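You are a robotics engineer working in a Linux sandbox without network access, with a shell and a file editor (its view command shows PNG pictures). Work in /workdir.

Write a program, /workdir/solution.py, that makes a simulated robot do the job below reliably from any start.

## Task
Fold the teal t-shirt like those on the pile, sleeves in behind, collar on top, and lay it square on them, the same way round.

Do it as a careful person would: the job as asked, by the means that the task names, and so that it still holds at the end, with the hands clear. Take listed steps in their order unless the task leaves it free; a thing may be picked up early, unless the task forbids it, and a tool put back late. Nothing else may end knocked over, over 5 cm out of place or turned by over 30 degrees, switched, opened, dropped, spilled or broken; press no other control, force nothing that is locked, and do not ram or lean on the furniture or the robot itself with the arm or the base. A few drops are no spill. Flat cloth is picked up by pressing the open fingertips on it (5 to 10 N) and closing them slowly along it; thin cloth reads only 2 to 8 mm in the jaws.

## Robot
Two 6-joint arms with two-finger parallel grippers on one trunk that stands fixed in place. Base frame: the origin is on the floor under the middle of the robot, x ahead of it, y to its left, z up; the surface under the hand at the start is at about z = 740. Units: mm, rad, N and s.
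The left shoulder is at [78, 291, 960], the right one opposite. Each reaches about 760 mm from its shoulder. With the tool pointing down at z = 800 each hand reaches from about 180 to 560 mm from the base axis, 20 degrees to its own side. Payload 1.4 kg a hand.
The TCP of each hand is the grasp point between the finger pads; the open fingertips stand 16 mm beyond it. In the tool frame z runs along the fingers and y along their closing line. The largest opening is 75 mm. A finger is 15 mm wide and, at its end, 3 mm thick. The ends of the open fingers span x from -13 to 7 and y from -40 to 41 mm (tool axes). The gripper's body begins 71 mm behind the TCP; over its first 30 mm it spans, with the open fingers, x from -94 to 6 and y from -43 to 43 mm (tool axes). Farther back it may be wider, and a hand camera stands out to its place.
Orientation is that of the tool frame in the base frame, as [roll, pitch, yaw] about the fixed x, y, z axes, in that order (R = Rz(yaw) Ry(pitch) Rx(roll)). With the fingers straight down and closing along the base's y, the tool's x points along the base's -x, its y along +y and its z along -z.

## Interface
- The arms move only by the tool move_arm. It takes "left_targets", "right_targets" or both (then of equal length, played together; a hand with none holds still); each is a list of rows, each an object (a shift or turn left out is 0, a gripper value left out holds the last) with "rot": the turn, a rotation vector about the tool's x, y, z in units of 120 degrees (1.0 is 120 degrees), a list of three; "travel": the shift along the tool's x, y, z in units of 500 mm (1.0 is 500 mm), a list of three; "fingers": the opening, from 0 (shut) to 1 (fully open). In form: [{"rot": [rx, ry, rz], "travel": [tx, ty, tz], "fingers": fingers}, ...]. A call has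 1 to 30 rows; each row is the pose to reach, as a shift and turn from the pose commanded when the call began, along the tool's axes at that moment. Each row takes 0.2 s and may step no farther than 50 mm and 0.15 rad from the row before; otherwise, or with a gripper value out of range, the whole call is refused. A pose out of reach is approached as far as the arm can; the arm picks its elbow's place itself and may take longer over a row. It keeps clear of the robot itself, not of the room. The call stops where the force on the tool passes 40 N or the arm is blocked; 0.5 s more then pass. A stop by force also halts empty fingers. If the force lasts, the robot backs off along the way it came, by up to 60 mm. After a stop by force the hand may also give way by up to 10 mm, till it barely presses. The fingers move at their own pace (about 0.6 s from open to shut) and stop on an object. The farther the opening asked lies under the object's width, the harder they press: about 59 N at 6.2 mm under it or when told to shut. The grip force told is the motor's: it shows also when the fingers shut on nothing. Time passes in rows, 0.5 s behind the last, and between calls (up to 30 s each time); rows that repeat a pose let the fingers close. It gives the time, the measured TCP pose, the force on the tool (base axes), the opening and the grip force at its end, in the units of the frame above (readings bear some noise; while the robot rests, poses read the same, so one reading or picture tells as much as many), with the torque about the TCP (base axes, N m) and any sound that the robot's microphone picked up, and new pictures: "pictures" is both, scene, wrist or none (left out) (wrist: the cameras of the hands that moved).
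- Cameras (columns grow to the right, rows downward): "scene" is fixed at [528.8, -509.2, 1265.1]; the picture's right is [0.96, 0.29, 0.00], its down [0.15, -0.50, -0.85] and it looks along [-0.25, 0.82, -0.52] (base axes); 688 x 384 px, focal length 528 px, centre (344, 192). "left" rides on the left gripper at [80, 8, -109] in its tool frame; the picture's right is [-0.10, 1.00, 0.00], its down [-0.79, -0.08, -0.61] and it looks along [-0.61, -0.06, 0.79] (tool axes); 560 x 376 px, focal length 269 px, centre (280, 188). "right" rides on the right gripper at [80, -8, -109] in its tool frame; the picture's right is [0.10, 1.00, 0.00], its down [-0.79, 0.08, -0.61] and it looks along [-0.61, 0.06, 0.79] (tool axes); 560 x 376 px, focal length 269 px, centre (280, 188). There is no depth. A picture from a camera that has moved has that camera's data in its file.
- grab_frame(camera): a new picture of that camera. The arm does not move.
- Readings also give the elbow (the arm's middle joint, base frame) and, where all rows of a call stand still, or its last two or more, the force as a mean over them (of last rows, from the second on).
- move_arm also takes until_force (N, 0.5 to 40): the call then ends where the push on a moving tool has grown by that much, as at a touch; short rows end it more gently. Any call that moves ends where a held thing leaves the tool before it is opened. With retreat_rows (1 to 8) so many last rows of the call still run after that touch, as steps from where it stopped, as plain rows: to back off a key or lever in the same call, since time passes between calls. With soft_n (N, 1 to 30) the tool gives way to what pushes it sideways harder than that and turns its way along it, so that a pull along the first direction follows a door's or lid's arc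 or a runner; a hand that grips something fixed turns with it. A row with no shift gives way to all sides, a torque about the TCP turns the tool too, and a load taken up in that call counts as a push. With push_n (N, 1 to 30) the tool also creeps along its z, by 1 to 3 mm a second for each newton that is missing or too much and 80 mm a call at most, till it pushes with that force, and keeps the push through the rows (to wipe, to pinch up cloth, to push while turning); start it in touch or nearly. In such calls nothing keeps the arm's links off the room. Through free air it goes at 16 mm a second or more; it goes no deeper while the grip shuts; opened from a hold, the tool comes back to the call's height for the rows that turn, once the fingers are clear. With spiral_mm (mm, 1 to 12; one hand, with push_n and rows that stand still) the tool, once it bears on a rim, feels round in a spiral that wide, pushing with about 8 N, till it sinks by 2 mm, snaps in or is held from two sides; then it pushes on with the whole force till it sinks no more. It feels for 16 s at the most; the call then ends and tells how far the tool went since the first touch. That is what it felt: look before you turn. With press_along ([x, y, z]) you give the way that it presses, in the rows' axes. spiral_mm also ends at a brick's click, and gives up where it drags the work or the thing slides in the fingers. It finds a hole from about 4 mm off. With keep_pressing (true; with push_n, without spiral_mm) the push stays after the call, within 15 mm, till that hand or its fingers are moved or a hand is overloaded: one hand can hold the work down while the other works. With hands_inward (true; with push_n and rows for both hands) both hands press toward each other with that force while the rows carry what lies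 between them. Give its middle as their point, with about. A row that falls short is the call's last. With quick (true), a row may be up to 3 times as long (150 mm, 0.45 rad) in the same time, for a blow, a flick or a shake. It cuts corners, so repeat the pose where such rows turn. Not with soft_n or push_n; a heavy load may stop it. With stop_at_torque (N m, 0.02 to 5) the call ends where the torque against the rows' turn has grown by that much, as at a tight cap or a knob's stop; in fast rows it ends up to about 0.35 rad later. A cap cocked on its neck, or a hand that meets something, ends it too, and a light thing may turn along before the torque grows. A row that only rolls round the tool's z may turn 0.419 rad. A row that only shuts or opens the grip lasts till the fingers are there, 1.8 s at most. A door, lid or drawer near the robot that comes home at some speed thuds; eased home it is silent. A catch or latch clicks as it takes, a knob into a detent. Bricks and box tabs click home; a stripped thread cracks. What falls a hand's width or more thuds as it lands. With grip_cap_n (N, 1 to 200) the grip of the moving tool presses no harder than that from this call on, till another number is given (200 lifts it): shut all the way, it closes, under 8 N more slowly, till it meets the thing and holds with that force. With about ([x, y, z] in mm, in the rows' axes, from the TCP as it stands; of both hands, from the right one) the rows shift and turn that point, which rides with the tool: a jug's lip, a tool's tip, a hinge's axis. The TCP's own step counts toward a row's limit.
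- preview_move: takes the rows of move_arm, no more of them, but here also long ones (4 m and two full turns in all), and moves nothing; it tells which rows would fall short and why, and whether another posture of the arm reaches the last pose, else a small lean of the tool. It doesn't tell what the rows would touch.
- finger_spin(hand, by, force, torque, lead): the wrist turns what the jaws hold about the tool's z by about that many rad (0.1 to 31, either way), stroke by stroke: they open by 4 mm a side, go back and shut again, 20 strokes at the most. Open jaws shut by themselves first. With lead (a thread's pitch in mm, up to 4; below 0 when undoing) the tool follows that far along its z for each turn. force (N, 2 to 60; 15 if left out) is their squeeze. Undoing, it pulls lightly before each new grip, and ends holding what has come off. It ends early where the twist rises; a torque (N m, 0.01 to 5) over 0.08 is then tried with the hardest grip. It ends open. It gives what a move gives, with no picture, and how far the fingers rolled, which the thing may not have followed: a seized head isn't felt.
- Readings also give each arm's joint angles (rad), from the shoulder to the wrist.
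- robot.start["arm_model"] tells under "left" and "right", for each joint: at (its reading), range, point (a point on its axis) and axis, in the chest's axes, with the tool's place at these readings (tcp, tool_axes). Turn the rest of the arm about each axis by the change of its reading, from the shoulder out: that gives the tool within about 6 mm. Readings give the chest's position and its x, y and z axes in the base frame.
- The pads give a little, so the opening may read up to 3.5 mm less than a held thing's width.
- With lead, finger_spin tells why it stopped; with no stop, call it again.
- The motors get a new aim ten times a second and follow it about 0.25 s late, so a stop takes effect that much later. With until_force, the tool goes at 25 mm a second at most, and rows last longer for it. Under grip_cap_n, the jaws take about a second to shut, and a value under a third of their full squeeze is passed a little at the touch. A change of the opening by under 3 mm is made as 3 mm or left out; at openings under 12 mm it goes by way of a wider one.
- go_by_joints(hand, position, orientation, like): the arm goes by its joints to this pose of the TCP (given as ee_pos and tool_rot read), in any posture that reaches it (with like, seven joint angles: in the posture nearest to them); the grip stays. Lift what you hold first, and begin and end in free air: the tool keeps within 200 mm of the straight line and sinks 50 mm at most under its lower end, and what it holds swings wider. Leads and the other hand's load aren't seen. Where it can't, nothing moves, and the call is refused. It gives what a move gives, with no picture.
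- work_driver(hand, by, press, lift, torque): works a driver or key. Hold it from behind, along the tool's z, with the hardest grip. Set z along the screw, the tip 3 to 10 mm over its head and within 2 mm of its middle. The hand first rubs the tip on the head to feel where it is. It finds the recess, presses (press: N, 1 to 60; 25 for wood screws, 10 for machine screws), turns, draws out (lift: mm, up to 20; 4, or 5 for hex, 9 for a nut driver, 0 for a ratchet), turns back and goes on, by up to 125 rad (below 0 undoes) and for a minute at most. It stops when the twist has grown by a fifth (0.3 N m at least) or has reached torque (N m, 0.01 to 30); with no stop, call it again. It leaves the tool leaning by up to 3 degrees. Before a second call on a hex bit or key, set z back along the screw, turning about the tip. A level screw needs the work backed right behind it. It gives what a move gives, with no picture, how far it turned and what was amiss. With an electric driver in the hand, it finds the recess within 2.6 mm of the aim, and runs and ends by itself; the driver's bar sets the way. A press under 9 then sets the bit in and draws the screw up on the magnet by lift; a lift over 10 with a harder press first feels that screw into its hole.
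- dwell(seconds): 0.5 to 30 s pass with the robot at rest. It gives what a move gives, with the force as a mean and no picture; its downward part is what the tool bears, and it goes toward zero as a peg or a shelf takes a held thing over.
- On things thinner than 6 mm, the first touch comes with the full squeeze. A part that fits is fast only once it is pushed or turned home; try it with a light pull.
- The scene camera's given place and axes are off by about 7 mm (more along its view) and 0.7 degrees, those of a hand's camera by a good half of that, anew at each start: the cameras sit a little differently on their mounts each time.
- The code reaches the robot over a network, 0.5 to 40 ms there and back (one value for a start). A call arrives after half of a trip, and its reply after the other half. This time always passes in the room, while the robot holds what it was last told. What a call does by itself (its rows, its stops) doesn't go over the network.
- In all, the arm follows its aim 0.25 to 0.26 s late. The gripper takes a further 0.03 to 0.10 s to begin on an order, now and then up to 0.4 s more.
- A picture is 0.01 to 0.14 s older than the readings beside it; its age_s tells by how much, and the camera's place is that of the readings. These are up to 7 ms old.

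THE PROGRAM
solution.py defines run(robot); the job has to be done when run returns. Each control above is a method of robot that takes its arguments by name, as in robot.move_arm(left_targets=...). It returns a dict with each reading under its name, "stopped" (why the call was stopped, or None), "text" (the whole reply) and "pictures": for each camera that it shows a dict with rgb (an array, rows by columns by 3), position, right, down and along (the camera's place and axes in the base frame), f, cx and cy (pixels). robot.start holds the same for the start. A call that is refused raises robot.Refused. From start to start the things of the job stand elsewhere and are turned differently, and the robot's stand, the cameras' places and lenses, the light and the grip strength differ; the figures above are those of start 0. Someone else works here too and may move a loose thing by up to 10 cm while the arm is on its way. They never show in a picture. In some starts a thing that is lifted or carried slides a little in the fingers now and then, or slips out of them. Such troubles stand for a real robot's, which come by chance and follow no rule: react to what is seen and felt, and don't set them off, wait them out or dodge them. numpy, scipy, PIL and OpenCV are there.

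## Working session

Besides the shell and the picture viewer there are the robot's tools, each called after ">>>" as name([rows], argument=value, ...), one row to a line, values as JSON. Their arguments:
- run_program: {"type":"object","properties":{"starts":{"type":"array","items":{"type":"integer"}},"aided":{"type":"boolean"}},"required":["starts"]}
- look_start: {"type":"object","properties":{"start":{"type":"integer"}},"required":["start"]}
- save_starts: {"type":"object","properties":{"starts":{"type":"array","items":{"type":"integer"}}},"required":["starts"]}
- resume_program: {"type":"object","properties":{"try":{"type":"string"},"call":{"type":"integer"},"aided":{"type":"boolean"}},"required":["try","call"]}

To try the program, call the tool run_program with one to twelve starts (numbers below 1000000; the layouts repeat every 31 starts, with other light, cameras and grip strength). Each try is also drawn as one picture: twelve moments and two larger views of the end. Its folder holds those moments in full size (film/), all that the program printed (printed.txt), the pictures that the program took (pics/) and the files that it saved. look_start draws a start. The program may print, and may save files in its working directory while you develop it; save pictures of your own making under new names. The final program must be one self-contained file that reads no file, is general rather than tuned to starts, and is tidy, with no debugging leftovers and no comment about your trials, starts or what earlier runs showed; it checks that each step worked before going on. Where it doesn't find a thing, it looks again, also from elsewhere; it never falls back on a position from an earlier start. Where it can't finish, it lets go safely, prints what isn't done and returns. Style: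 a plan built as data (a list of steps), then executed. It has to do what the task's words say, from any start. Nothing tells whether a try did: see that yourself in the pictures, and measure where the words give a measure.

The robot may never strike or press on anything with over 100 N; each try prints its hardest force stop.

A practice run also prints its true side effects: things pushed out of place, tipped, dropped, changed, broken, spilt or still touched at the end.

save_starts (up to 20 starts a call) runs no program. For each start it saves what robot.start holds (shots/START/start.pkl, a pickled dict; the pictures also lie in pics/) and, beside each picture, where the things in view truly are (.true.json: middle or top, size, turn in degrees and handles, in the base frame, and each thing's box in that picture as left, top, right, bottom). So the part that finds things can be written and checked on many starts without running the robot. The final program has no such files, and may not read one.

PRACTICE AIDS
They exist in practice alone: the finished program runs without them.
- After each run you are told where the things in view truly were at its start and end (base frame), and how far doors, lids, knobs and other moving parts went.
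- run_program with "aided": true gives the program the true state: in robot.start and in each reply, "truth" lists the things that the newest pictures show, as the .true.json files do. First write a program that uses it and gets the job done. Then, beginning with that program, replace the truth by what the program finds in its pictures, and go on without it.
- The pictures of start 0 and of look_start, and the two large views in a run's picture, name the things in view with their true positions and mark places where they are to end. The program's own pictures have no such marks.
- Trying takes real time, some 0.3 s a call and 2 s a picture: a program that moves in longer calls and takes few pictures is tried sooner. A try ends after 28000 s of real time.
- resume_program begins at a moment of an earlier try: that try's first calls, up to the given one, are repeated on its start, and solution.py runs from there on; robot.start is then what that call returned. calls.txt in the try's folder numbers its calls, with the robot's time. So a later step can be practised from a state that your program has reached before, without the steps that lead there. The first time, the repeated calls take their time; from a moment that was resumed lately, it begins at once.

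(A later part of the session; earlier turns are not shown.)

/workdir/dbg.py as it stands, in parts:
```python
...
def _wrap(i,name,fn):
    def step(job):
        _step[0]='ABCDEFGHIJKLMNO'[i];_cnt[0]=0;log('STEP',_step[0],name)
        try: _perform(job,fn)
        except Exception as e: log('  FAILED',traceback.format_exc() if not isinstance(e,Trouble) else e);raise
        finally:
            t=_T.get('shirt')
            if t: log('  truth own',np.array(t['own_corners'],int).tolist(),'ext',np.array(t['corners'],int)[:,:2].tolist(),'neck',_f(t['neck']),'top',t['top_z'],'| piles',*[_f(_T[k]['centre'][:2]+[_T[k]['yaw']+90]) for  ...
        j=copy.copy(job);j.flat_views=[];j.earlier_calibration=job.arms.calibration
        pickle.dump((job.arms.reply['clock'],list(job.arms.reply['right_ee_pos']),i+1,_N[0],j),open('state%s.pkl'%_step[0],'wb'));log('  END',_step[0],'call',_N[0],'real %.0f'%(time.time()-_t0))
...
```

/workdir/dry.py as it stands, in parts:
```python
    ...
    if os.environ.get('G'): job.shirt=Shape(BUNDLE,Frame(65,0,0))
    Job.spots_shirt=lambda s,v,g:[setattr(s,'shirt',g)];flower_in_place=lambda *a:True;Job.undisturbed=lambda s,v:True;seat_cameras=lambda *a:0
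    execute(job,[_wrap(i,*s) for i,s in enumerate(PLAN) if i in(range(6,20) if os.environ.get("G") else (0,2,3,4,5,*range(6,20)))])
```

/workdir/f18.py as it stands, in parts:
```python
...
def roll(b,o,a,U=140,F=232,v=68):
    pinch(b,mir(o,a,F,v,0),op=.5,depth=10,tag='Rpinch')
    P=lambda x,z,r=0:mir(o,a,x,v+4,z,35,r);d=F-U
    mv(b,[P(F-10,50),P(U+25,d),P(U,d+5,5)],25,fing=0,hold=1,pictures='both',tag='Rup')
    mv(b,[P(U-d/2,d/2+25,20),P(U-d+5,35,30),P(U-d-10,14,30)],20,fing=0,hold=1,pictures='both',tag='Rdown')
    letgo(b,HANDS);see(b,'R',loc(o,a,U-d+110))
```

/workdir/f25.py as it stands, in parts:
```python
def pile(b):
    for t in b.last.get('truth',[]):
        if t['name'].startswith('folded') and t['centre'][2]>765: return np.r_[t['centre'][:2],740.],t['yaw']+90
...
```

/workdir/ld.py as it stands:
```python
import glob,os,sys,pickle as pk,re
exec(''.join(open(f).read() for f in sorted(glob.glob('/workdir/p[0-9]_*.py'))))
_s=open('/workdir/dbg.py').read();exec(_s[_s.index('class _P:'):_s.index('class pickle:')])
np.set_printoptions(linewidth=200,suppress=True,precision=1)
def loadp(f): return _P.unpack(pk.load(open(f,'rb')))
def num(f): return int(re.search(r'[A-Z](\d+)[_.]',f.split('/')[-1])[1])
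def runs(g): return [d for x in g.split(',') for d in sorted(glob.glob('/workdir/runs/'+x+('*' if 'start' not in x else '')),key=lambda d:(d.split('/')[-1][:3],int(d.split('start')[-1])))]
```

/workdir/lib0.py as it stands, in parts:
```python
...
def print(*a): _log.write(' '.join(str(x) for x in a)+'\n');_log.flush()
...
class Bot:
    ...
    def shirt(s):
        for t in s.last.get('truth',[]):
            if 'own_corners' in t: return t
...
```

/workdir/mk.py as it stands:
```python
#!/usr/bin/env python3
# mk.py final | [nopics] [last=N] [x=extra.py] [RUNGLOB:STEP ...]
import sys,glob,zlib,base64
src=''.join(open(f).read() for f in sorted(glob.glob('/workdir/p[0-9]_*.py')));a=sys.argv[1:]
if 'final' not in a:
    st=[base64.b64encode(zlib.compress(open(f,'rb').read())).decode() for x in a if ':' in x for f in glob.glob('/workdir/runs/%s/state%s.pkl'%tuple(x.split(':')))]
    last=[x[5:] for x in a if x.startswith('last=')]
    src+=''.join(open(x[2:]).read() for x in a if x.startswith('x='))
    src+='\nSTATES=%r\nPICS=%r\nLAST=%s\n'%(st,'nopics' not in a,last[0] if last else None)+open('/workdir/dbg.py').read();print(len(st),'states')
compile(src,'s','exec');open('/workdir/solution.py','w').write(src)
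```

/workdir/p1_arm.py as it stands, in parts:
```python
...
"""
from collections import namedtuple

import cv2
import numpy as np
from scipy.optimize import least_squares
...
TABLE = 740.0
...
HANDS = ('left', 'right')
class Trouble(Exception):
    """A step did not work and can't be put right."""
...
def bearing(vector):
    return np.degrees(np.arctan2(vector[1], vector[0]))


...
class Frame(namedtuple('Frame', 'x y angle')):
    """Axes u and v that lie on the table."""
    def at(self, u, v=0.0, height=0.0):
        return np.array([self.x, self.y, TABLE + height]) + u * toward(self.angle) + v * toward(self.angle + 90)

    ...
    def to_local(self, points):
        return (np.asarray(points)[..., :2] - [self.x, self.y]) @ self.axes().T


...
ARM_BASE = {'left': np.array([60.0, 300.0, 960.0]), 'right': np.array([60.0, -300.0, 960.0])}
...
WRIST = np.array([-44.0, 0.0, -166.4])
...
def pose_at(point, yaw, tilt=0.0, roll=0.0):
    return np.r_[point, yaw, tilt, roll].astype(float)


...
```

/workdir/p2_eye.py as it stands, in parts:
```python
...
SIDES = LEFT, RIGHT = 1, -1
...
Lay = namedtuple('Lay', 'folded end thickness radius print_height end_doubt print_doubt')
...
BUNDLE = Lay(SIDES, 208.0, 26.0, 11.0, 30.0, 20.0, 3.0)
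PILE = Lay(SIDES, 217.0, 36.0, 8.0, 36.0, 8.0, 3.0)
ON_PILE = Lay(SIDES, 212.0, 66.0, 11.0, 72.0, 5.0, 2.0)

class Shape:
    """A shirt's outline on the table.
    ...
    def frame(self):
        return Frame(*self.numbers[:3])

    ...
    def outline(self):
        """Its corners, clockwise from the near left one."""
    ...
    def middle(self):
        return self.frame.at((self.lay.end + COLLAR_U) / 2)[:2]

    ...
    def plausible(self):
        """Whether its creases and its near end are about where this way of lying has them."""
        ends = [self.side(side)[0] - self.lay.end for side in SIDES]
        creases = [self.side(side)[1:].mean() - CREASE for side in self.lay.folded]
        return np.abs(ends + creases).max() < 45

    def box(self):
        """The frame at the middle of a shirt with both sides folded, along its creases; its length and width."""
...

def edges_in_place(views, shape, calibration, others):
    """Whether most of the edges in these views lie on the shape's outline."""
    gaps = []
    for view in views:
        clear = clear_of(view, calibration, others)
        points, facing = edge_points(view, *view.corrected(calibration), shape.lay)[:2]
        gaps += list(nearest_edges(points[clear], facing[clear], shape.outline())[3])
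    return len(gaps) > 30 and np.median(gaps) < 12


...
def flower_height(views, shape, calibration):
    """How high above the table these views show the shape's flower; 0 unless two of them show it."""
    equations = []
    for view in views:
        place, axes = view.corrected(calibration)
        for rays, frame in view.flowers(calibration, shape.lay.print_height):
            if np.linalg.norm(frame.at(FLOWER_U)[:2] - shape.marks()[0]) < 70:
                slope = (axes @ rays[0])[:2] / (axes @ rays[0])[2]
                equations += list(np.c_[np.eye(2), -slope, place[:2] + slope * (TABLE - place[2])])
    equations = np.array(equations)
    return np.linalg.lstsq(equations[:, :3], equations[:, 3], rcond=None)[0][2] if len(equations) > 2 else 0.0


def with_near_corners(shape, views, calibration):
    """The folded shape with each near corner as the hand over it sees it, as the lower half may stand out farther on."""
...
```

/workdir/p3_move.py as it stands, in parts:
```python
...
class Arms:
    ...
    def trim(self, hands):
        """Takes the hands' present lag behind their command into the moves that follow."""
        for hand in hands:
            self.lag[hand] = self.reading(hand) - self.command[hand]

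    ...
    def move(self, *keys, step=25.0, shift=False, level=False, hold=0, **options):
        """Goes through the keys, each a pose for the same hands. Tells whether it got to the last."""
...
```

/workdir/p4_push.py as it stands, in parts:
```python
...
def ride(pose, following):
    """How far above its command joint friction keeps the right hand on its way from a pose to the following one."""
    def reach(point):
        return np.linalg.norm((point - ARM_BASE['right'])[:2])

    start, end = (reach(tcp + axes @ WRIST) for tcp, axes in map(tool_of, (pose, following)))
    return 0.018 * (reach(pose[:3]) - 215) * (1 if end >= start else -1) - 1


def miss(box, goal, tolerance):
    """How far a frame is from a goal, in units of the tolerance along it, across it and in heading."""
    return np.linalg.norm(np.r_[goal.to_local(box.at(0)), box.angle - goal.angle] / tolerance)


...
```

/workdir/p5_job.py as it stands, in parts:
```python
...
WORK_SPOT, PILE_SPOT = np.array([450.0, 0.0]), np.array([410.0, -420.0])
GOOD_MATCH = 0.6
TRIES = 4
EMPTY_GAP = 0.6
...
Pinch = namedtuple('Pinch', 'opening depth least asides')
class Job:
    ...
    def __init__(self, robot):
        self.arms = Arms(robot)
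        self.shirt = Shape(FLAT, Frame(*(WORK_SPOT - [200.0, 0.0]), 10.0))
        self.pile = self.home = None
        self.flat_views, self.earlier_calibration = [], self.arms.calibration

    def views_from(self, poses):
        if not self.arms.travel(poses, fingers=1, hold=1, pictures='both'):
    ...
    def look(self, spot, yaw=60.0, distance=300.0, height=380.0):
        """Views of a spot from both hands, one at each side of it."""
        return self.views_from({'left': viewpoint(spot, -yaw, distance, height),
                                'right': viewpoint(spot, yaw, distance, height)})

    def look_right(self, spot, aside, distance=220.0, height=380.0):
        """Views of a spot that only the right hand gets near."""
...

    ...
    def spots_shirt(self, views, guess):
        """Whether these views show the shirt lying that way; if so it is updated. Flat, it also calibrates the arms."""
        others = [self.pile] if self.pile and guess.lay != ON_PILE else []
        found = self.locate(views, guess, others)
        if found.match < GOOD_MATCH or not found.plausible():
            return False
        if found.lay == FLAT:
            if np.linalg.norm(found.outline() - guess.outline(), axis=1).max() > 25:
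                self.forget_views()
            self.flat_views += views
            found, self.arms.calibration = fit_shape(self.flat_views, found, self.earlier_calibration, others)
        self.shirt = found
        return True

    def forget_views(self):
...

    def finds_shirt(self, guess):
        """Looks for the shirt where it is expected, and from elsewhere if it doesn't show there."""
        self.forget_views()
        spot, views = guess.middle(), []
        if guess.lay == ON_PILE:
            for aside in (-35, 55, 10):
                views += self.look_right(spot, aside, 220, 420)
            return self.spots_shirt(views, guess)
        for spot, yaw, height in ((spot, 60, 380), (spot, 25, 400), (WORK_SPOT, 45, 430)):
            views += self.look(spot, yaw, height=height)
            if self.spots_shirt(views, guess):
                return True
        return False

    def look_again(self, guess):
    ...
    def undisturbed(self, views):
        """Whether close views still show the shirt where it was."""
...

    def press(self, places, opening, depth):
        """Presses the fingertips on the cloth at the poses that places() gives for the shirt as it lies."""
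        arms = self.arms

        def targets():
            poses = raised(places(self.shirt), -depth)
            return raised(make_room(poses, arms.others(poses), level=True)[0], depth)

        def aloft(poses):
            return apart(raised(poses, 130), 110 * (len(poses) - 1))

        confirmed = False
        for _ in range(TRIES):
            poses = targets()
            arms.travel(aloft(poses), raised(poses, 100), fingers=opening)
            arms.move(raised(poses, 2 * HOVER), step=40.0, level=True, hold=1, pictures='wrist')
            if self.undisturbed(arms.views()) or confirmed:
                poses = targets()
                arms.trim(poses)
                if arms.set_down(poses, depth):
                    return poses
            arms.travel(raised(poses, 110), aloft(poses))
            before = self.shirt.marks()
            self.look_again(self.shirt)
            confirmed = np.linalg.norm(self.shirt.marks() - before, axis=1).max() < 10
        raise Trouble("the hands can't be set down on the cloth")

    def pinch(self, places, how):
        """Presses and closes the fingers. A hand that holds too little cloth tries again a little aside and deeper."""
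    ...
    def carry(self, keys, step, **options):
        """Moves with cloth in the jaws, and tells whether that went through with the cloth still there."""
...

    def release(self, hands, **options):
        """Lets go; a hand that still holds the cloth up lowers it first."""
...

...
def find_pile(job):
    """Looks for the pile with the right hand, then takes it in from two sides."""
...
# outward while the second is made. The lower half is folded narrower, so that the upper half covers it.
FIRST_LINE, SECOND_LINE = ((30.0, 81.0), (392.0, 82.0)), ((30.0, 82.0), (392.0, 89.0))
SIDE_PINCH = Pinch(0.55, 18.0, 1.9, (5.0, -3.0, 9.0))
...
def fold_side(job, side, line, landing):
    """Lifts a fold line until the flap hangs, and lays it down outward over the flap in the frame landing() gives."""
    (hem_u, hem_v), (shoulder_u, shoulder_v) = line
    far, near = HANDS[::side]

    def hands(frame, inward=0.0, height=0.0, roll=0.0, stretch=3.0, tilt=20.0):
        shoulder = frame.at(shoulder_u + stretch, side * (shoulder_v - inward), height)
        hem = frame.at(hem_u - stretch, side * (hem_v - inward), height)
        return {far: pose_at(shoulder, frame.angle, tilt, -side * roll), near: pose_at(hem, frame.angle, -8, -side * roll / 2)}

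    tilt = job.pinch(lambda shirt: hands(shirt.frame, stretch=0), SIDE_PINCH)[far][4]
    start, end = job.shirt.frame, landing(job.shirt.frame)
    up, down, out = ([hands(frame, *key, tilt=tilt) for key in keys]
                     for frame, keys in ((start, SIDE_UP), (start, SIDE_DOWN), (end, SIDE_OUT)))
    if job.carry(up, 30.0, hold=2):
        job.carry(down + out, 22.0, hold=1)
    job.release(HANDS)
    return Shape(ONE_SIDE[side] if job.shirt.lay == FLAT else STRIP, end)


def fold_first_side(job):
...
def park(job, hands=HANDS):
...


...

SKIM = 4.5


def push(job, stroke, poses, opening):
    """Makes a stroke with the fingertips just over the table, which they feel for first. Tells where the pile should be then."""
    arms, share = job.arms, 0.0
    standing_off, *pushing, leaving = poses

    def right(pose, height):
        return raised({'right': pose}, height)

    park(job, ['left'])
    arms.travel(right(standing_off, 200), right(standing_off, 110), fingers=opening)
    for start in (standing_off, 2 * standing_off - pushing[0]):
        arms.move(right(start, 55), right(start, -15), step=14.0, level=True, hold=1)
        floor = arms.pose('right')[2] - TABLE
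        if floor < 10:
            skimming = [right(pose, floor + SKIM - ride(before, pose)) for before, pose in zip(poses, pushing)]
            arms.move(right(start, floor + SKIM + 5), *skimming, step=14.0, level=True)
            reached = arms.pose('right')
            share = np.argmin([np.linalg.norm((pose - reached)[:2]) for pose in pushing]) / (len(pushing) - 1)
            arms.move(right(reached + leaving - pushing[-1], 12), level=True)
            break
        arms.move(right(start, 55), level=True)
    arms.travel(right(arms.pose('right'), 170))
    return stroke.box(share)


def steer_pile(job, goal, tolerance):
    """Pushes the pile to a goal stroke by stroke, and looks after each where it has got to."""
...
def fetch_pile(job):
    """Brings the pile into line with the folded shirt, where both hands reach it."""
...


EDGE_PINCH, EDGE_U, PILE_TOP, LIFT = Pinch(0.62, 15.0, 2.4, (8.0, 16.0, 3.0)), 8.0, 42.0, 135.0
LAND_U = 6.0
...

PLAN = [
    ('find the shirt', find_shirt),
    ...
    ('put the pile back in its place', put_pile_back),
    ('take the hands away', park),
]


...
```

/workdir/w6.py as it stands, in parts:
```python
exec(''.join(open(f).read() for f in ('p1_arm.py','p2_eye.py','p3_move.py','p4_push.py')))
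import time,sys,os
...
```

```bash
cd /workdir; cp p5_job.py old_p5_060.txt; python3 - <<'E'
import re
def sub(f,a,b):
    s=open(f).read();assert s.count(a)==1,(f,a,s.count(a));open(f,'w').write(s.replace(a,b))
# eye
sub('p2_eye.py',"ON_PILE = Lay(SIDES, 212.0, 66.0, 11.0, 72.0, 5.0, 2.0)","ON_PILE = Lay(SIDES, 212.0, 62.0, 11.0, 64.0, 5.0, 2.0)")
sub('p2_eye.py',"the shape's flower; 0 unless two of them show it.","the shape's flower; as expected unless two of them show it.")
sub('p2_eye.py',"""    equations = np.array(equations)
    return np.linalg.lstsq(equations[:, :3], equations[:, 3], rcond=None)[0][2] if len(equations) > 2 else 0.0
""","""    if len(equations) < 4:
        return shape.lay.print_height
    equations = np.array(equations)
    return np.linalg.lstsq(equations[:, :3], equations[:, 3], rcond=None)[0][2]
""")
sub('p2_eye.py',"def edges_in_place(views, shape, calibration, others):","def edges_in_place(views, shape, calibration, others, slack=12.0):")
sub('p2_eye.py',"np.median(gaps) < 12","np.median(gaps) < slack")
# push
sub('p4_push.py','''    """How far above its command joint friction keeps the right hand on its way from a pose to the following one."""
    def reach(point):
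        return np.linalg.norm((point - ARM_BASE['right'])[:2])

    start, end = (reach(tcp + axes @ WRIST) for tcp, axes in map(tool_of, (pose, following)))
    return 0.018 * (reach(pose[:3]) - 215) * (1 if end >= start else -1) - 1
''','''    """How far above its command the right hand pushes on its way from a pose to the following one.

    Joint friction holds it up while the arm stretches, and the pile's drag lifts it when it pushes toward its shoulder."""
    def outward(point):
        return (point - ARM_BASE['right'])[:2]

    start, end = (np.linalg.norm(outward(tcp + axes @ WRIST)) for tcp, axes in map(tool_of, (pose, following)))
    friction = 0.018 * (np.linalg.norm(outward(pose[:3])) - 215) * (1 if end >= start else -1) - 1
    return friction + 13 * max(0, np.cos(np.radians(pose[3] - bearing(outward(pose[:3]))))) ** 2
''')
f='p5_job.py'
sub(f,"GOOD_MATCH = 0.6\n","GOOD_MATCH, FAIR_MATCH = 0.6, 0.45\n")
sub(f,"        self.flat_views, self.earlier_calibration = [], self.arms.calibration\n\n    def views_from","        self.flat_views, self.close_views, self.earlier_calibration = [], [], self.arms.calibration\n\n    def views_from")
sub(f,"""        if found.match < GOOD_MATCH or not found.plausible():
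            return False
""","""        if found.match < (FAIR_MATCH if found.lay == ON_PILE else GOOD_MATCH) or not found.plausible():
            return False
        if found.lay == ON_PILE and flower_height(views, found, self.arms.calibration) < PILE.print_height + 12:
            return False
""")
sub(f,'''    def finds_shirt(self, guess):
        """Looks for the shirt where it is expected, and from elsewhere if it doesn't show there."""
        self.forget_views()
        spot, views = guess.middle(), []
        if guess.lay == ON_PILE:
            for aside in (-35, 55, 10):
                views += self.look_right(spot, aside, 220, 420)
            return self.spots_shirt(views, guess)
        for spot, yaw, height in ((spot, 60, 380), (spot, 25, 400), (WORK_SPOT, 45, 430)):
            views += self.look(spot, yaw, height=height)
            if self.spots_shirt(views, guess):
                return True
        return False
''','''    def looks_for(self, guess):
        """Views of where the shirt is expected, then from elsewhere."""
        spot = guess.middle()
        if guess.lay == ON_PILE:
            for asides, distance in (((-35, 55, 10), 220), ((-15, 35), 290)):
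                yield [view for aside in asides for view in self.look_right(spot, aside, distance, 420)]
        else:
            for spot, yaw, height in ((spot, 60, 380), (spot, 25, 400), (WORK_SPOT, 45, 430)):
                yield self.look(spot, yaw, height=height)

    def finds_shirt(self, guess):
        self.forget_views()
        return any(self.spots_shirt(views, guess) for views in accumulate(self.looks_for(guess)))
''')
sub('p1_arm.py',"from collections import namedtuple\n","from collections import namedtuple\nfrom contextlib import suppress\nfrom itertools import accumulate\n")
sub(f,"""            if self.undisturbed(arms.views()) or confirmed:
                poses = targets()
""","""            self.close_views = arms.views()
            if self.undisturbed(self.close_views) or confirmed:
                if self.shirt.lay == BUNDLE and len(poses) == 2:
                    self.shirt = with_near_corners(self.shirt, self.close_views, arms.calibration)
                poses = targets()
""")
sub(f,"FIRST_LINE, SECOND_LINE = ((30.0, 81.0), (392.0, 82.0)), ((30.0, 82.0), (392.0, 89.0))","FIRST_LINE, SECOND_LINE = ((30.0, 77.0), (392.0, 79.0)), ((30.0, 77.0), (392.0, 85.0))")
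sub(f,"SKIM = 4.5\n","SKIM, TILT_RISE = 5.0, 0.11\n")
sub(f,"""        arms.move(right(start, 55), right(start, -15), step=14.0, level=True, hold=1)
        floor = arms.pose('right')[2] - TABLE
        if floor < 10:
            skimming = [right(pose, floor + SKIM - ride(before, pose)) for before, pose in zip(poses, pushing)]
""","""        arms.move(right(start, 55), right(start, 8), step=14.0, level=True)
        arms.move(right(start, -14), step=5.0, level=True, hold=1)
        floor = arms.pose('right')[2] - TABLE
        if floor < 10:
            skimming = [right(pose, floor + TILT_RISE * (pose[4] - start[4]) + SKIM - ride(before, pose))
                        for before, pose in zip(poses, pushing)]
""")
s=open(f).read();a=s.index("EDGE_PINCH, EDGE_U");b=s.index("PLAN = [")
s=s[:a]+'''EDGE_PINCH, EDGE_U = Pinch(0.62, 15.0, 1.8, (3.0, 8.0, -3.0)), 9.0
LAND_U, LAND_TURN = 9.0, -2.3
# The way of the pinched edge, first from where it lay and then from where it lands: ahead, height, roll.
EDGE_UP = ((0, 45, 5), (-8, 135, 15))
EDGE_OVER = ((170, 145, 20), (90, 150, 22))
EDGE_DOWN = ((35, 107, 25), (10, 77, 27), (0, 56, 27))


def lay_on_pile(job):
    """Lifts the folded edge by its corners and draws the shirt over the pile."""
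    def edge(box, ahead=0.0, swing=0.0):
        return Frame(*box.at(ahead - job.shirt.box()[1] / 2)[:2], box.angle + swing)

    def hands(frame, ahead=0.0, height=0.0, roll=0.0, inset=14.0):
        corners = edge(job.shirt.box()[0]).to_local(job.shirt.outline()[[0, -1]])
        return {hand: pose_at(frame.at(u + EDGE_U + ahead, v - side * inset, height), frame.angle - 90 * side, 33, side * roll)
                for hand, side, (u, v) in zip(HANDS, SIDES, corners)}

    job.pinch(lambda shirt: hands(edge(shirt.box()[0]), inset=17), EDGE_PINCH)
    if not edges_in_place(job.close_views, job.pile, job.arms.calibration, [job.shirt], 30):
        job.release(HANDS)
        find_pile(job)
        fetch_pile(job)
        return job.shirt
    start, end = edge(job.shirt.box()[0]), edge(job.pile.box()[0], LAND_U, LAND_TURN)
    if job.carry([hands(start, *key) for key in EDGE_UP], 20.0) and job.carry([hands(end, *key) for key in EDGE_OVER], 20.0):
        job.arms.trim(HANDS)
        job.carry([hands(end, *key) for key in EDGE_DOWN], 15.0, hold=1)
    job.release(HANDS)
    park(job, ['left'])
    return Shape(ON_PILE, job.pile.frame)


def put_pile_back(job):
    steer_pile(job, job.home, (28, 22, 15))


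def check_result(job):
    (shirt, *size), (pile, *model) = job.shirt.box(), job.pile.box()
    if miss(shirt, pile, (25, 25, 12)) > 1 or np.abs(np.subtract(size, model)).max() > 25:
        raise Trouble("the shirt isn't square with the pile")


'''+s[b:]
s=s.replace("    ('take the hands away', park),\n","    ('take the hands away', park),\n    ('see that the shirt lies square on the pile', check_result),\n")
s=s.replace('''            job.release(HANDS)
            print(f"Stopped, as {trouble}. Not done: {'; '.join(name for name, _ in plan[index:])}.")
            return
''','''            low = [hand for hand in HANDS if job.arms.pose(hand)[2] < TABLE + 200]
            with suppress(job.arms.robot.Refused):
                if low:
                    job.release(low)
            print(f"Stopped, as {trouble}. Not done: {'; '.join(name for name, _ in plan[index:])}.")
            return
''')
open(f,'w').write(s)
sub('dbg.py',"j.flat_views=[];","j.flat_views=[];j.close_views=[];")
sub('dry.py',"seat_cameras=lambda *a:0","seat_cameras=lambda *a:0;edges_in_place=lambda *a:True")
E
./mk.py; G=1 OMP_NUM_THREADS=1 python3 dry.py 0 28 2>&1 | tail; grep -c . /tmp/d/log.txt; grep -e TIGHT -e FAIL -e Error /tmp/d/log.txt; sed -n '/STEP J/,/END J/p' /tmp/d/log.txt | head -14
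```

```text
0 states
187
STEP J lay the shirt on the pile
   c34 t80   | l 548,14,840,-85,33,0 lag 0,0,0,0,0,0 F1,0,-0 g46.5 | r 558,-133,839,95,33,-1 lag 0,-0,-0,-0,-0,-0 F-1,-0,0 g46.5
   c35 t81 [J-1]  | l 549,13,784,-85,33,-0 lag 0,-0,0,0,0,0 F1,0,-0 g46.5 | r 562,-132,784,95,33,0 lag 0,-0,-0,-0,-0,-0 F-1,-0,0 g46.5
   c36 t82   | l 549,13,762,-85,33,-0 lag 0,-0,0,0,0,0 F1,0,-0 g46.5 | r 562,-132,762,95,33,0 lag 0,-0,-0,-0,-0,-0 F-1,-0,0 g46.5
   c37 t83   | l 549,13,725,-85,33,-0 lag 0,-0,0,0,0,-0 F1,0,-0 g46.5 | r 562,-132,725,95,33,0 lag 0,-0,-0,-0,-0,-0 F-1,-0,0 g46.5
   c38 t84 [J-1]  | l 549,13,725,-85,33,-0 lag 0,-0,0,0,0,-0 F1,0,-0 g4.0 | r 562,-132,725,95,33,0 lag 0,-0,-0,-0,-0,-0 F-1,-0,0 g4.0
   c39 t86 [J-1]  | l 541,15,875,-85,33,15 lag 0,0,0,0,0,0 F1,0,-0 g4.0 | r 554,-136,875,95,33,-15 lag 0,-0,-0,-0,-0,-0 F-1,-0,0 g4.0
   c40 t89 [J-1]  | l 373,-3,890,-88,33,22 lag 0,0,0,0,0,-0 F1,0,-0 g4.0 | r 378,-155,890,92,33,-22 lag 0,-0,-0,-0,-0,-0 F-1,-0,0 g4.0
   c41 t91 [J-1]  | l 283,-6,796,-88,33,25 lag 0,-0,0,0,0,-0 F1,0,-0 g4.0 | r 288,-158,796,92,33,-27 lag 0,-0,-0,-0,-0,-0 F-1,-0,0 g4.0
   c42 t92   | l 283,-6,796,-88,33,25 lag 0,-0,0,0,0,-0 F1,0,-0 g22.5 | r 288,-158,796,92,33,-27 lag 0,-0,-0,-0,-0,-0 F-1,-0,0 g22.5
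   c43 t93   | l 272,10,819,-88,33,25 lag 0,-0,0,0,0,-0 F1,0,-0 g22.5 | r 277,-174,818,92,33,-27 lag 0,-0,-0,-0,-0,-0 F-1,-0,0 g22.5
   c44 t94   | l 272,10,909,-88,33,25 lag 0,0,0,0,0,-0 F1,0,-0 g22.5 | r 277,-174,908,92,33,-27 lag 0,0,-0,-0,-0,-0 F-1,-0,0 g22.5
   c45 t97   | l 380,380,980,-20,15,-0 lag 0,0,-0,0,0,-0 F1,0,-0 g75.0
   c46 t100 [J-1]  | r 264,-76,1036,0,12,2 lag 0,0,-0,-0,0,-0 F-1,-0,0 g75.0
```

```bash
cd /workdir; ./mk.py nopics
```

```text
0 states
```

>>> run_program(starts=[62,63,64,66,72,73,78,80,81,84,88,90], aided=true)

```text
start 62: the program ran to its end; ended at 298 s after 121 calls; force stops 0; side effects: none; picture: runs/061_start62/film.png
truly, at the start (base frame, mm): teal t-shirt middle [488.0, 23.0, 742.0], its own corners (two of the hem, then the upper outer ends) [[236.0, 156.0, 742.0], [282.0, -174.0, 742.0], [637.0, -211.0, 743.0], [567.0, 289.0, 743.0]], the middle of its top edge [689.0, 51.0, 742.0], 100% lying open; folded teal t-shirt middle [380.0, -452.0, 771.0], turned -90.0 degrees; folded teal t-shirt middle [390.0, -449.0, 750.0], turned -92.0 degrees
truly, at the end (base frame, mm): teal t-shirt middle [382.0, -454.0, 793.0], its own corners (two of the hem, then the upper outer ends) [[470.0, -430.0, 789.0], [458.0, -551.0, 788.0], [436.0, -406.0, 791.0], [436.0, -517.0, 792.0]], the middle of its top edge [502.0, -464.0, 783.0], 30% lying open; folded teal t-shirt middle [391.0, -456.0, 771.0], turned -98.0 degrees; folded teal t-shirt middle [399.0, -464.0, 750.0], turned -99.0 degrees

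start 63: the program ran to its end; ended at 249 s after 107 calls; force stops 0; side effects: none; picture: runs/061_start63/film.png
truly, at the start (base frame, mm): teal t-shirt middle [507.0, -10.0, 742.0], its own corners (two of the hem, then the upper outer ends) [[286.0, 170.0, 742.0], [266.0, -163.0, 742.0], [607.0, -269.0, 743.0], [637.0, 235.0, 743.0]], the middle of its top edge [710.0, -22.0, 742.0], 100% lying open; folded teal t-shirt middle [409.0, -442.0, 771.0], turned -101.0 degrees; folded teal t-shirt middle [418.0, -444.0, 750.0], turned -104.0 degrees
truly, at the end (base frame, mm): teal t-shirt middle [398.0, -440.0, 793.0], its own corners (two of the hem, then the upper outer ends) [[497.0, -428.0, 791.0], [484.0, -478.0, 791.0], [463.0, -387.0, 798.0], [437.0, -507.0, 794.0]], the middle of its top edge [510.0, -470.0, 783.0], 27% lying open; folded teal t-shirt middle [407.0, -441.0, 771.0], turned -98.0 degrees; folded teal t-shirt middle [415.0, -450.0, 750.0], turned -99.0 degrees

start 64: the program ran to its end; ended at 262 s after 111 calls; force stops 0; side effects: none; picture: runs/061_start64/film.png
truly, at the start (base frame, mm): teal t-shirt middle [482.0, -57.0, 742.0], its own corners (two of the hem, then the upper outer ends) [[271.0, 135.0, 742.0], [233.0, -196.0, 742.0], [568.0, -320.0, 743.0], [624.0, 181.0, 743.0]], the middle of its top edge [684.0, -79.0, 742.0], 100% lying open; folded teal t-shirt middle [432.0, -429.0, 771.0], turned -117.0 degrees; folded teal t-shirt middle [441.0, -425.0, 750.0], turned -120.0 degrees
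truly, at the end (base frame, mm): teal t-shirt middle [428.0, -429.0, 793.0], its own corners (two of the hem, then the upper outer ends) [[541.0, -431.0, 786.0], [473.0, -512.0, 796.0], [495.0, -407.0, 796.0], [454.0, -503.0, 791.0]], the middle of its top edge [527.0, -483.0, 783.0], 29% lying open; folded teal t-shirt middle [432.0, -430.0, 771.0], turned -115.0 degrees; folded teal t-shirt middle [437.0, -429.0, 750.0], turned -116.0 degrees

start 66: the program ran to its end; ended at 255 s after 108 calls; force stops 0; side effects: none; picture: runs/061_start66/film.png
truly, at the start (base frame, mm): teal t-shirt middle [471.0, -104.0, 742.0], its own corners (two of the hem, then the upper outer ends) [[219.0, 29.0, 742.0], [264.0, -301.0, 742.0], [619.0, -339.0, 743.0], [550.0, 161.0, 743.0]], the middle of its top edge [672.0, -77.0, 742.0], 100% lying open; folded teal t-shirt middle [429.0, -439.0, 771.0], turned -68.0 degrees; folded teal t-shirt middle [437.0, -431.0, 750.0], turned -70.0 degrees
truly, at the end (base frame, mm): teal t-shirt middle [434.0, -442.0, 792.0], its own corners (two of the hem, then the upper outer ends) [[521.0, -366.0, 787.0], [535.0, -506.0, 786.0], [476.0, -381.0, 795.0], [495.0, -471.0, 787.0]], the middle of its top edge [550.0, -423.0, 783.0], 31% lying open; folded teal t-shirt middle [448.0, -434.0, 771.0], turned -77.0 degrees; folded teal t-shirt middle [458.0, -429.0, 750.0], turned -77.0 degrees

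start 72: the program ran to its end; ended at 233 s after 99 calls; force stops 0; side effects: none; picture: runs/061_start72/film.png
truly, at the start (base frame, mm): teal t-shirt middle [456.0, 73.0, 742.0], its own corners (two of the hem, then the upper outer ends) [[211.0, 218.0, 742.0], [240.0, -113.0, 742.0], [592.0, -169.0, 743.0], [548.0, 334.0, 743.0]], the middle of its top edge [658.0, 90.0, 742.0], 100% lying open; folded teal t-shirt middle [394.0, -312.0, 771.0], turned -100.0 degrees; folded teal t-shirt middle [404.0, -315.0, 750.0], turned -103.0 degrees
truly, at the end (base frame, mm): teal t-shirt middle [374.0, -323.0, 796.0], its own corners (two of the hem, then the upper outer ends) [[453.0, -325.0, 786.0], [453.0, -399.0, 785.0], [432.0, -271.0, 787.0], [422.0, -359.0, 806.0]], the middle of its top edge [494.0, -329.0, 783.0], 29% lying open; folded teal t-shirt middle [384.0, -311.0, 771.0], turned -98.0 degrees; folded teal t-shirt middle [394.0, -319.0, 750.0], turned -98.0 degrees

start 73: the program ran to its end; ended at 268 s after 113 calls; force stops 0; side effects: none; picture: runs/061_start73/film.png
truly, at the start (base frame, mm): teal t-shirt middle [437.0, 27.0, 742.0], its own corners (two of the hem, then the upper outer ends) [[197.0, 181.0, 742.0], [215.0, -151.0, 742.0], [565.0, -219.0, 743.0], [538.0, 285.0, 743.0]], the middle of its top edge [640.0, 38.0, 742.0], 100% lying open; folded teal t-shirt middle [281.0, -466.0, 771.0], turned -107.0 degrees; folded teal t-shirt middle [291.0, -465.0, 750.0], turned -109.0 degrees
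truly, at the end (base frame, mm): teal t-shirt middle [271.0, -470.0, 794.0], its own corners (two of the hem, then the upper outer ends) [[369.0, -471.0, 789.0], [342.0, -551.0, 788.0], [326.0, -443.0, 790.0], [284.0, -529.0, 794.0]], the middle of its top edge [380.0, -514.0, 783.0], 28% lying open; folded teal t-shirt middle [287.0, -472.0, 771.0], turned -114.0 degrees; folded teal t-shirt middle [292.0, -473.0, 750.0], turned -114.0 degrees; workshop tees sign middle [730.0, -550.0, 776.0], turned -106.0 degrees

start 78: the program ran to its end; ended at 270 s after 126 calls; force stops 0; side effects: none; picture: runs/061_start78/film.png
truly, at the start (base frame, mm): teal t-shirt middle [559.0, -33.0, 742.0], its own corners (two of the hem, then the upper outer ends) [[278.0, 16.0, 742.0], [423.0, -284.0, 742.0], [772.0, -210.0, 743.0], [552.0, 244.0, 743.0]], the middle of its top edge [741.0, 55.0, 742.0], 100% lying open
truly, at the end (base frame, mm): teal t-shirt middle [376.0, -540.0, 798.0], its own corners (two of the hem, then the upper outer ends) [[459.0, -531.0, 786.0], [466.0, -562.0, 783.0], [450.0, -503.0, 794.0], [387.0, -579.0, 798.0]], the middle of its top edge [493.0, -568.0, 783.0], 28% lying open; folded teal t-shirt middle [393.0, -545.0, 771.0], turned -98.0 degrees; folded teal t-shirt middle [400.0, -555.0, 750.0], turned -99.0 degrees

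start 80: the program ran to its end; ended at 299 s after 131 calls; force stops 0; side effects: none; picture: runs/061_start80/film.png
truly, at the start (base frame, mm): teal t-shirt middle [498.0, 45.0, 742.0], its own corners (two of the hem, then the upper outer ends) [[234.0, 153.0, 742.0], [311.0, -171.0, 742.0], [668.0, -174.0, 743.0], [551.0, 317.0, 743.0]], the middle of its top edge [695.0, 92.0, 742.0], 100% lying open; folded teal t-shirt middle [457.0, -308.0, 771.0], turned -120.0 degrees; folded teal t-shirt middle [466.0, -305.0, 750.0], turned -123.0 degrees
truly, at the end (base frame, mm): teal t-shirt middle [445.0, -300.0, 794.0], its own corners (two of the hem, then the upper outer ends) [[547.0, -314.0, 789.0], [488.0, -416.0, 790.0], [515.0, -286.0, 791.0], [462.0, -380.0, 803.0]], the middle of its top edge [550.0, -344.0, 783.0], 28% lying open; folded teal t-shirt middle [451.0, -304.0, 771.0], turned -120.0 degrees; folded teal t-shirt middle [455.0, -305.0, 750.0], turned -121.0 degrees

start 81: the program ran to its end; ended at 357 s after 146 calls; force stops 0; side effects: none; picture: runs/061_start81/film.png
truly, at the start (base frame, mm): teal t-shirt middle [521.0, -55.0, 742.0], its own corners (two of the hem, then the upper outer ends) [[300.0, 125.0, 742.0], [280.0, -207.0, 742.0], [620.0, -314.0, 743.0], [651.0, 189.0, 743.0]], the middle of its top edge [724.0, -68.0, 742.0], 100% lying open
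truly, at the end (base frame, mm): teal t-shirt middle [467.0, -591.0, 793.0], its own corners (two of the hem, then the upper outer ends) [[571.0, -533.0, 784.0], [533.0, -656.0, 788.0], [537.0, -545.0, 794.0], [522.0, -645.0, 791.0]], the middle of its top edge [586.0, -617.0, 783.0], 30% lying open; folded teal t-shirt middle [481.0, -587.0, 771.0], turned -97.0 degrees; folded teal t-shirt middle [491.0, -596.0, 750.0], turned -100.0 degrees

start 84: the program ran to its end; ended at 296 s after 127 calls; force stops 0; side effects: none; picture: runs/061_start84/film.png
truly, at the start (base frame, mm): teal t-shirt middle [494.0, 66.0, 742.0], its own corners (two of the hem, then the upper outer ends) [[263.0, 233.0, 742.0], [262.0, -100.0, 742.0], [608.0, -186.0, 743.0], [609.0, 318.0, 743.0]], the middle of its top edge [697.0, 66.0, 742.0], 100% lying open; folded teal t-shirt middle [498.0, -373.0, 771.0], turned -116.0 degrees; folded teal t-shirt middle [507.0, -369.0, 750.0], turned -118.0 degrees
truly, at the end (base frame, mm): teal t-shirt middle [486.0, -384.0, 794.0], its own corners (two of the hem, then the upper outer ends) [[591.0, -357.0, 788.0], [569.0, -445.0, 789.0], [548.0, -378.0, 787.0], [511.0, -445.0, 795.0]], the middle of its top edge [601.0, -394.0, 783.0], 28% lying open; folded teal t-shirt middle [504.0, -385.0, 771.0], turned -101.0 degrees; folded teal t-shirt middle [517.0, -390.0, 750.0], turned -101.0 degrees

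start 88: the program ran to its end; ended at 318 s after 136 calls; force stops 0; side effects: none; picture: runs/061_start88/film.png
truly, at the start (base frame, mm): teal t-shirt middle [516.0, 80.0, 742.0], its own corners (two of the hem, then the upper outer ends) [[244.0, 168.0, 742.0], [346.0, -149.0, 742.0], [702.0, -125.0, 743.0], [548.0, 355.0, 743.0]], the middle of its top edge [709.0, 142.0, 742.0], 100% lying open; folded teal t-shirt middle [497.0, -367.0, 771.0], turned -109.0 degrees; folded teal t-shirt middle [506.0, -365.0, 750.0], turned -111.0 degrees
truly, at the end (base frame, mm): teal t-shirt middle [488.0, -386.0, 793.0], its own corners (two of the hem, then the upper outer ends) [[583.0, -382.0, 789.0], [570.0, -445.0, 787.0], [561.0, -356.0, 791.0], [518.0, -452.0, 795.0]], the middle of its top edge [596.0, -422.0, 783.0], 28% lying open; folded teal t-shirt middle [494.0, -382.0, 771.0], turned -109.0 degrees; folded teal t-shirt middle [505.0, -387.0, 750.0], turned -109.0 degrees

start 90: the program ran to its end; ended at 353 s after 147 calls; force stops 0; side effects: none; picture: runs/061_start90/film.png
truly, at the start (base frame, mm): teal t-shirt middle [491.0, -72.0, 742.0], its own corners (two of the hem, then the upper outer ends) [[227.0, 35.0, 742.0], [305.0, -288.0, 742.0], [661.0, -291.0, 743.0], [544.0, 200.0, 743.0]], the middle of its top edge [688.0, -25.0, 742.0], 100% lying open
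truly, at the end (base frame, mm): teal t-shirt middle [466.0, -643.0, 793.0], its own corners (two of the hem, then the upper outer ends) [[550.0, -580.0, 790.0], [563.0, -661.0, 789.0], [521.0, -582.0, 795.0], [533.0, -682.0, 792.0]], the middle of its top edge [579.0, -629.0, 783.0], 28% lying open; folded teal t-shirt middle [467.0, -621.0, 771.0], turned -77.0 degrees; folded teal t-shirt middle [479.0, -615.0, 750.0], turned -77.0 degrees
```

```bash
cd /workdir; grep -e FAILED -e TIGHT runs/061*/log.txt | cut -c1-160; python3 gw.py '061*' J;  python3 z1.py 061; python3 z2.py 061
```

```text
061_start62 ext -113, -79  100, -88   98, 102 -116,  77 neck  111,   9 top 815 fit    4,   2  0.2 | low   11,   6   0 | pile 384,-66,6 home 380,-452,0
061_start63 ext -111, -78   95, -98   98,  86 -103,  84 neck  105, -14 top 813 fit    6,  -1 -2.2 | low   11,   6   0 | pile 392,-82,9 home 409,-442,-11
061_start64 ext -114, -72   93, -99  105,  90 -100,  93 neck  108,  -7 top 817 fit    5,   0 -2.5 | low   10,   6   0 | pile 390,-84,11 home 432,-429,-27
061_start66 ext -127, -80   88,-108   94,  94 -113,  87 neck  102, -11 top 816 fit   -2,  -2 -4.6 | low   12,   3   0 | pile 380,-58,1 home 429,-439,22
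061_start72 ext -103, -82  100,-100   86, 103 -106,  85 neck  111,  -2 top 822 fit    9,  -1 -2.8 | low   13,   5   0 | pile 382,-83,7 home 394,-312,-10
061_start73 ext -115, -78   96, -89  101,  81 -119,  74 neck  102,   2 top 817 fit    1,   1  0.4 | low   11,   5   0 | pile 382,-76,5 home 281,-466,-17
061_start78 ext -109, -84   96, -99   70,  99 -103,  97 neck  103,  -6 top 832 fit    8,   3 -0.4 | low   12,   6  -1 | pile 376,-108,12 home 392,-545,-6
061_start80 ext -110, -78   98, -92   96, 102 -106,  85 neck  107,  16 top 815 fit    4,   4  1.5 | low   12,   4  -2 | pile 404,-81,12 home 457,-308,-30
061_start81 ext -121, -81  103, -96   98,  99 -105,  76 neck  110,  -6 top 818 fit    8,   6 -1.5 | low   14,  -1  -5 | pile 373,-66,10 home 480,-586,-12
061_start84 ext -116, -81   99, -75   91,  89 -117,  74 neck   97,  11 top 820 fit   -4,   1  0.7 | low   15,   5  -1 | pile 387,-97,13 home 498,-373,-26
061_start88 ext -106, -85  100, -97   97,  93 -103,  80 neck  108,  -1 top 810 fit    8,  -4  0.5 | low   15,   6   0 | pile 402,-82,9 home 497,-367,-19
061_start90 ext -110, -74   93,-112  100,  83 -105,  77 neck  108, -17 top 816 fit    4,  -5 -2.0 | low   14,   2  -2 | pile 378,-91,11 home 454,-630,22
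061_start62 W182 L239 grip l  29, 30 r  26, 28 gap 5.0 4.7 | du   3 dv  -1 | edge ang -3.8 ->  0.4 edge mid -113,  5 -> -116, -2 neck 109,  7 -> 109,  7 | line 287, -4 a-1.0 top  -2, -2,-0.6
061_start63 W168 L235 grip l  25, 30 r  25, 19 gap 5.7 4.8 | du   0 dv  -5 | edge ang -3.0 -> -3.0 edge mid -113,  2 -> -110,  3 neck 105, -5 -> 102,-15 | line 274, -3 a-1.1 top  -3, -1,-0.4
061_start64 W183 L235 grip l  28, 32 r  25, 22 gap 4.1 3.7 | du   4 dv  -5 | edge ang -5.3 -> -4.8 edge mid -113, 10 -> -108, 10 neck 100, -3 -> 107, -7 | line 277,-11 a-3.2 top  -1, -0,-0.1
061_start66 W189 L244 grip l  32, 26 r  22, 24 gap 5.5 4.5 | du   9 dv  -1 | edge ang  0.8 -> -5.7 edge mid -115, -1 -> -121,  3 neck 105,  0 -> 101,-15 | line 287, -2 a-1.0 top  -1, -3,-1.0
061_start72 W180 L245 grip l  34, 29 r  30, 38 gap 3.6 4.0 | du   4 dv   4 | edge ang -0.5 ->  1.6 edge mid -110,  9 -> -111, -1 neck  97, -0 -> 104, -4 | line 268,-11 a-2.5 top  -7, -2, 0.3
061_start73 W175 L240 grip l  24, 26 r  28, 25 gap 4.8 5.2 | du  -4 dv  -0 | edge ang  3.6 ->  0.6 edge mid -115, -5 -> -120, -2 neck 100,  7 ->  98, -0 | line 280, -0 a-0.3 top  -3, -1,-0.8
061_start78 W179 L240 grip l  18, 39 r  24, 20 gap 5.1 3.1 | du  -7 dv -10 | edge ang -0.1 -> -2.0 edge mid -113,  2 -> -108,  4 neck 101, -6 -> 101, -9 | line 287, -3 a-0.4 top  -2, -3,-0.2
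061_start80 W177 L238 grip l  23, 27 r  30, 32 gap 5.5 5.5 | du  -8 dv   3 | edge ang -3.8 -> -0.7 edge mid -113,  8 -> -108,  2 neck 107, 12 -> 106, 17 | line 274,-12 a-2.5 top  -1, -0, 0.7
061_start81 W181 L244 grip l  32, 39 r  28, 27 gap 5.3 5.0 | du   4 dv  -6 | edge ang -3.7 -> -3.5 edge mid -116, -6 -> -117,-11 neck 112, -9 -> 106, -6 | line 290,-21 a-3.7 top  -4, -4, 2.2
061_start84 W178 L242 grip l  24, 32 r  29, 21 gap 5.7 5.7 | du  -5 dv  -5 | edge ang -1.8 ->  0.6 edge mid -118, -2 -> -118, -4 neck 102,-10 ->  96, 11 | line 268,-16 a-4.4 top  -1, -1, 0.2
061_start88 W171 L240 grip l  25, 26 r  27, 25 gap 4.7 4.0 | du  -1 dv  -0 | edge ang  0.8 -> -1.4 edge mid -117, -0 -> -108,  1 neck  96,  2 -> 104,  1 | line 268, -5 a-1.9 top  -4,  2,-0.5
061_start90 W175 L232 grip l  22, 26 r  22, 26 gap 4.8 4.6 | du  -1 dv   0 | edge ang -3.6 -> -1.6 edge mid -112,  4 -> -111, -0 neck 104, -7 -> 104,-17 | line 287, -3 a-0.3 top  -4, -1, 0.2
061_start62 W161 R n2 down l   6 r   9 grip l   9, 30 r  13, 29 gap 4.0 3.7 | du  -4 | strip hem ang  0.0 ax -0.4 | edge ang -3.1 axis -0.4 skew -2.7 hem v -23 u 179,172 wid near 160 far 185 (was 143) neck 222,  6
061_start63 W158 L n2 down l   3 r   6 grip l   8, 26 r   9, 30 gap 4.0 4.4 | du  -1 | strip hem ang  1.7 ax -0.8 | edge ang -2.1 axis  0.0 skew -2.1 hem v   4 u 180,179 wid near 153 far 174 (was 164) neck 220, -4
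061_start64 W167 L n2 down l   4 r   4 grip l   9, 26 r   8, 29 gap 3.0 3.0 | du   1 | strip hem ang  3.2 ax -0.5 | edge ang -2.5 axis  1.1 skew -3.5 hem v  -7 u 137,169 wid near 160 far 188 (was 170) neck 213, -4
061_start66 W166 L n2 down l   4 r   5 grip l  12, 26 r  10, 27 gap 4.0 3.5 | du   2 | strip hem ang  2.4 ax  0.4 | edge ang -0.6 axis  1.2 skew -1.8 hem v -13 u 167,166 wid near 166 far 190 (was 173) neck 220, -6
061_start72 W160 R n2 down l   6 r   5 grip l  11, 31 r  11, 27 gap 3.6 3.6 | du  -0 | strip hem ang  2.4 ax  1.0 | edge ang -2.0 axis -3.6 skew  1.6 hem v -25 u 112,127 wid near 167 far 192 (was 176) neck 209, -1
061_start73 W162 R n2 down l   6 r   6 grip l   7, 29 r  11, 26 gap 5.0 5.0 | du  -4 | strip hem ang -0.1 ax  0.7 | edge ang  3.7 axis  0.8 skew  2.8 hem v  -2 u 144,143 wid near 156 far 177 (was 168) neck 217,  8
061_start78 W161 L n2 down l   3 r   5 grip l   7, 25 r   8, 29 gap 4.7 3.1 | du  -0 | strip hem ang  4.7 ax -0.3 | edge ang -1.6 axis -1.7 skew  0.1 hem v   0 u 158,168 wid near 180 far 183 (was 163) neck 214, -4
061_start80 W166 R n2 down l   7 r   6 grip l   9, 29 r  13, 28 gap 8.5 4.4 | du  -4 | strip hem ang  1.2 ax  0.3 | edge ang -2.6 axis -0.1 skew -2.5 hem v  -3 u 189,158 wid near 160 far 177 (was 173) neck 221, 10
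061_start81 W164 L n2 down l   5 r   7 grip l  14, 27 r  11, 28 gap 3.6 4.0 | du   3 | strip hem ang  1.7 ax -0.1 | edge ang -0.5 axis  2.9 skew -3.4 hem v  -4 u 170,163 wid near 156 far 193 (was 169) neck 227, -8
061_start84 W162 R n2 down l   3 r   7 grip l   7, 29 r  13, 24 gap 4.2 5.7 | du  -6 | strip hem ang -1.7 ax -0.4 | edge ang  4.8 axis  5.5 skew -0.7 hem v   9 u 180,154 wid near 154 far 158 (was 156) neck 218,  0
061_start88 W160 R n2 down l   6 r   6 grip l  12, 30 r  14, 28 gap 4.3 4.3 | du  -2 | strip hem ang -0.0 ax  0.1 | edge ang -0.6 axis -0.6 skew -0.1 hem v   5 u 161,157 wid near 159 far 186 (was 177) neck 216,  3
061_start90 W160 L n2 down l   4 r   5 grip l   4, 25 r   5, 29 gap 4.6 4.8 | du  -1 | strip hem ang  1.4 ax  0.2 | edge ang -2.0 axis  1.1 skew -3.1 hem v   5 u 187,177 wid near 150 far 186 (was 167) neck 220, -4
```

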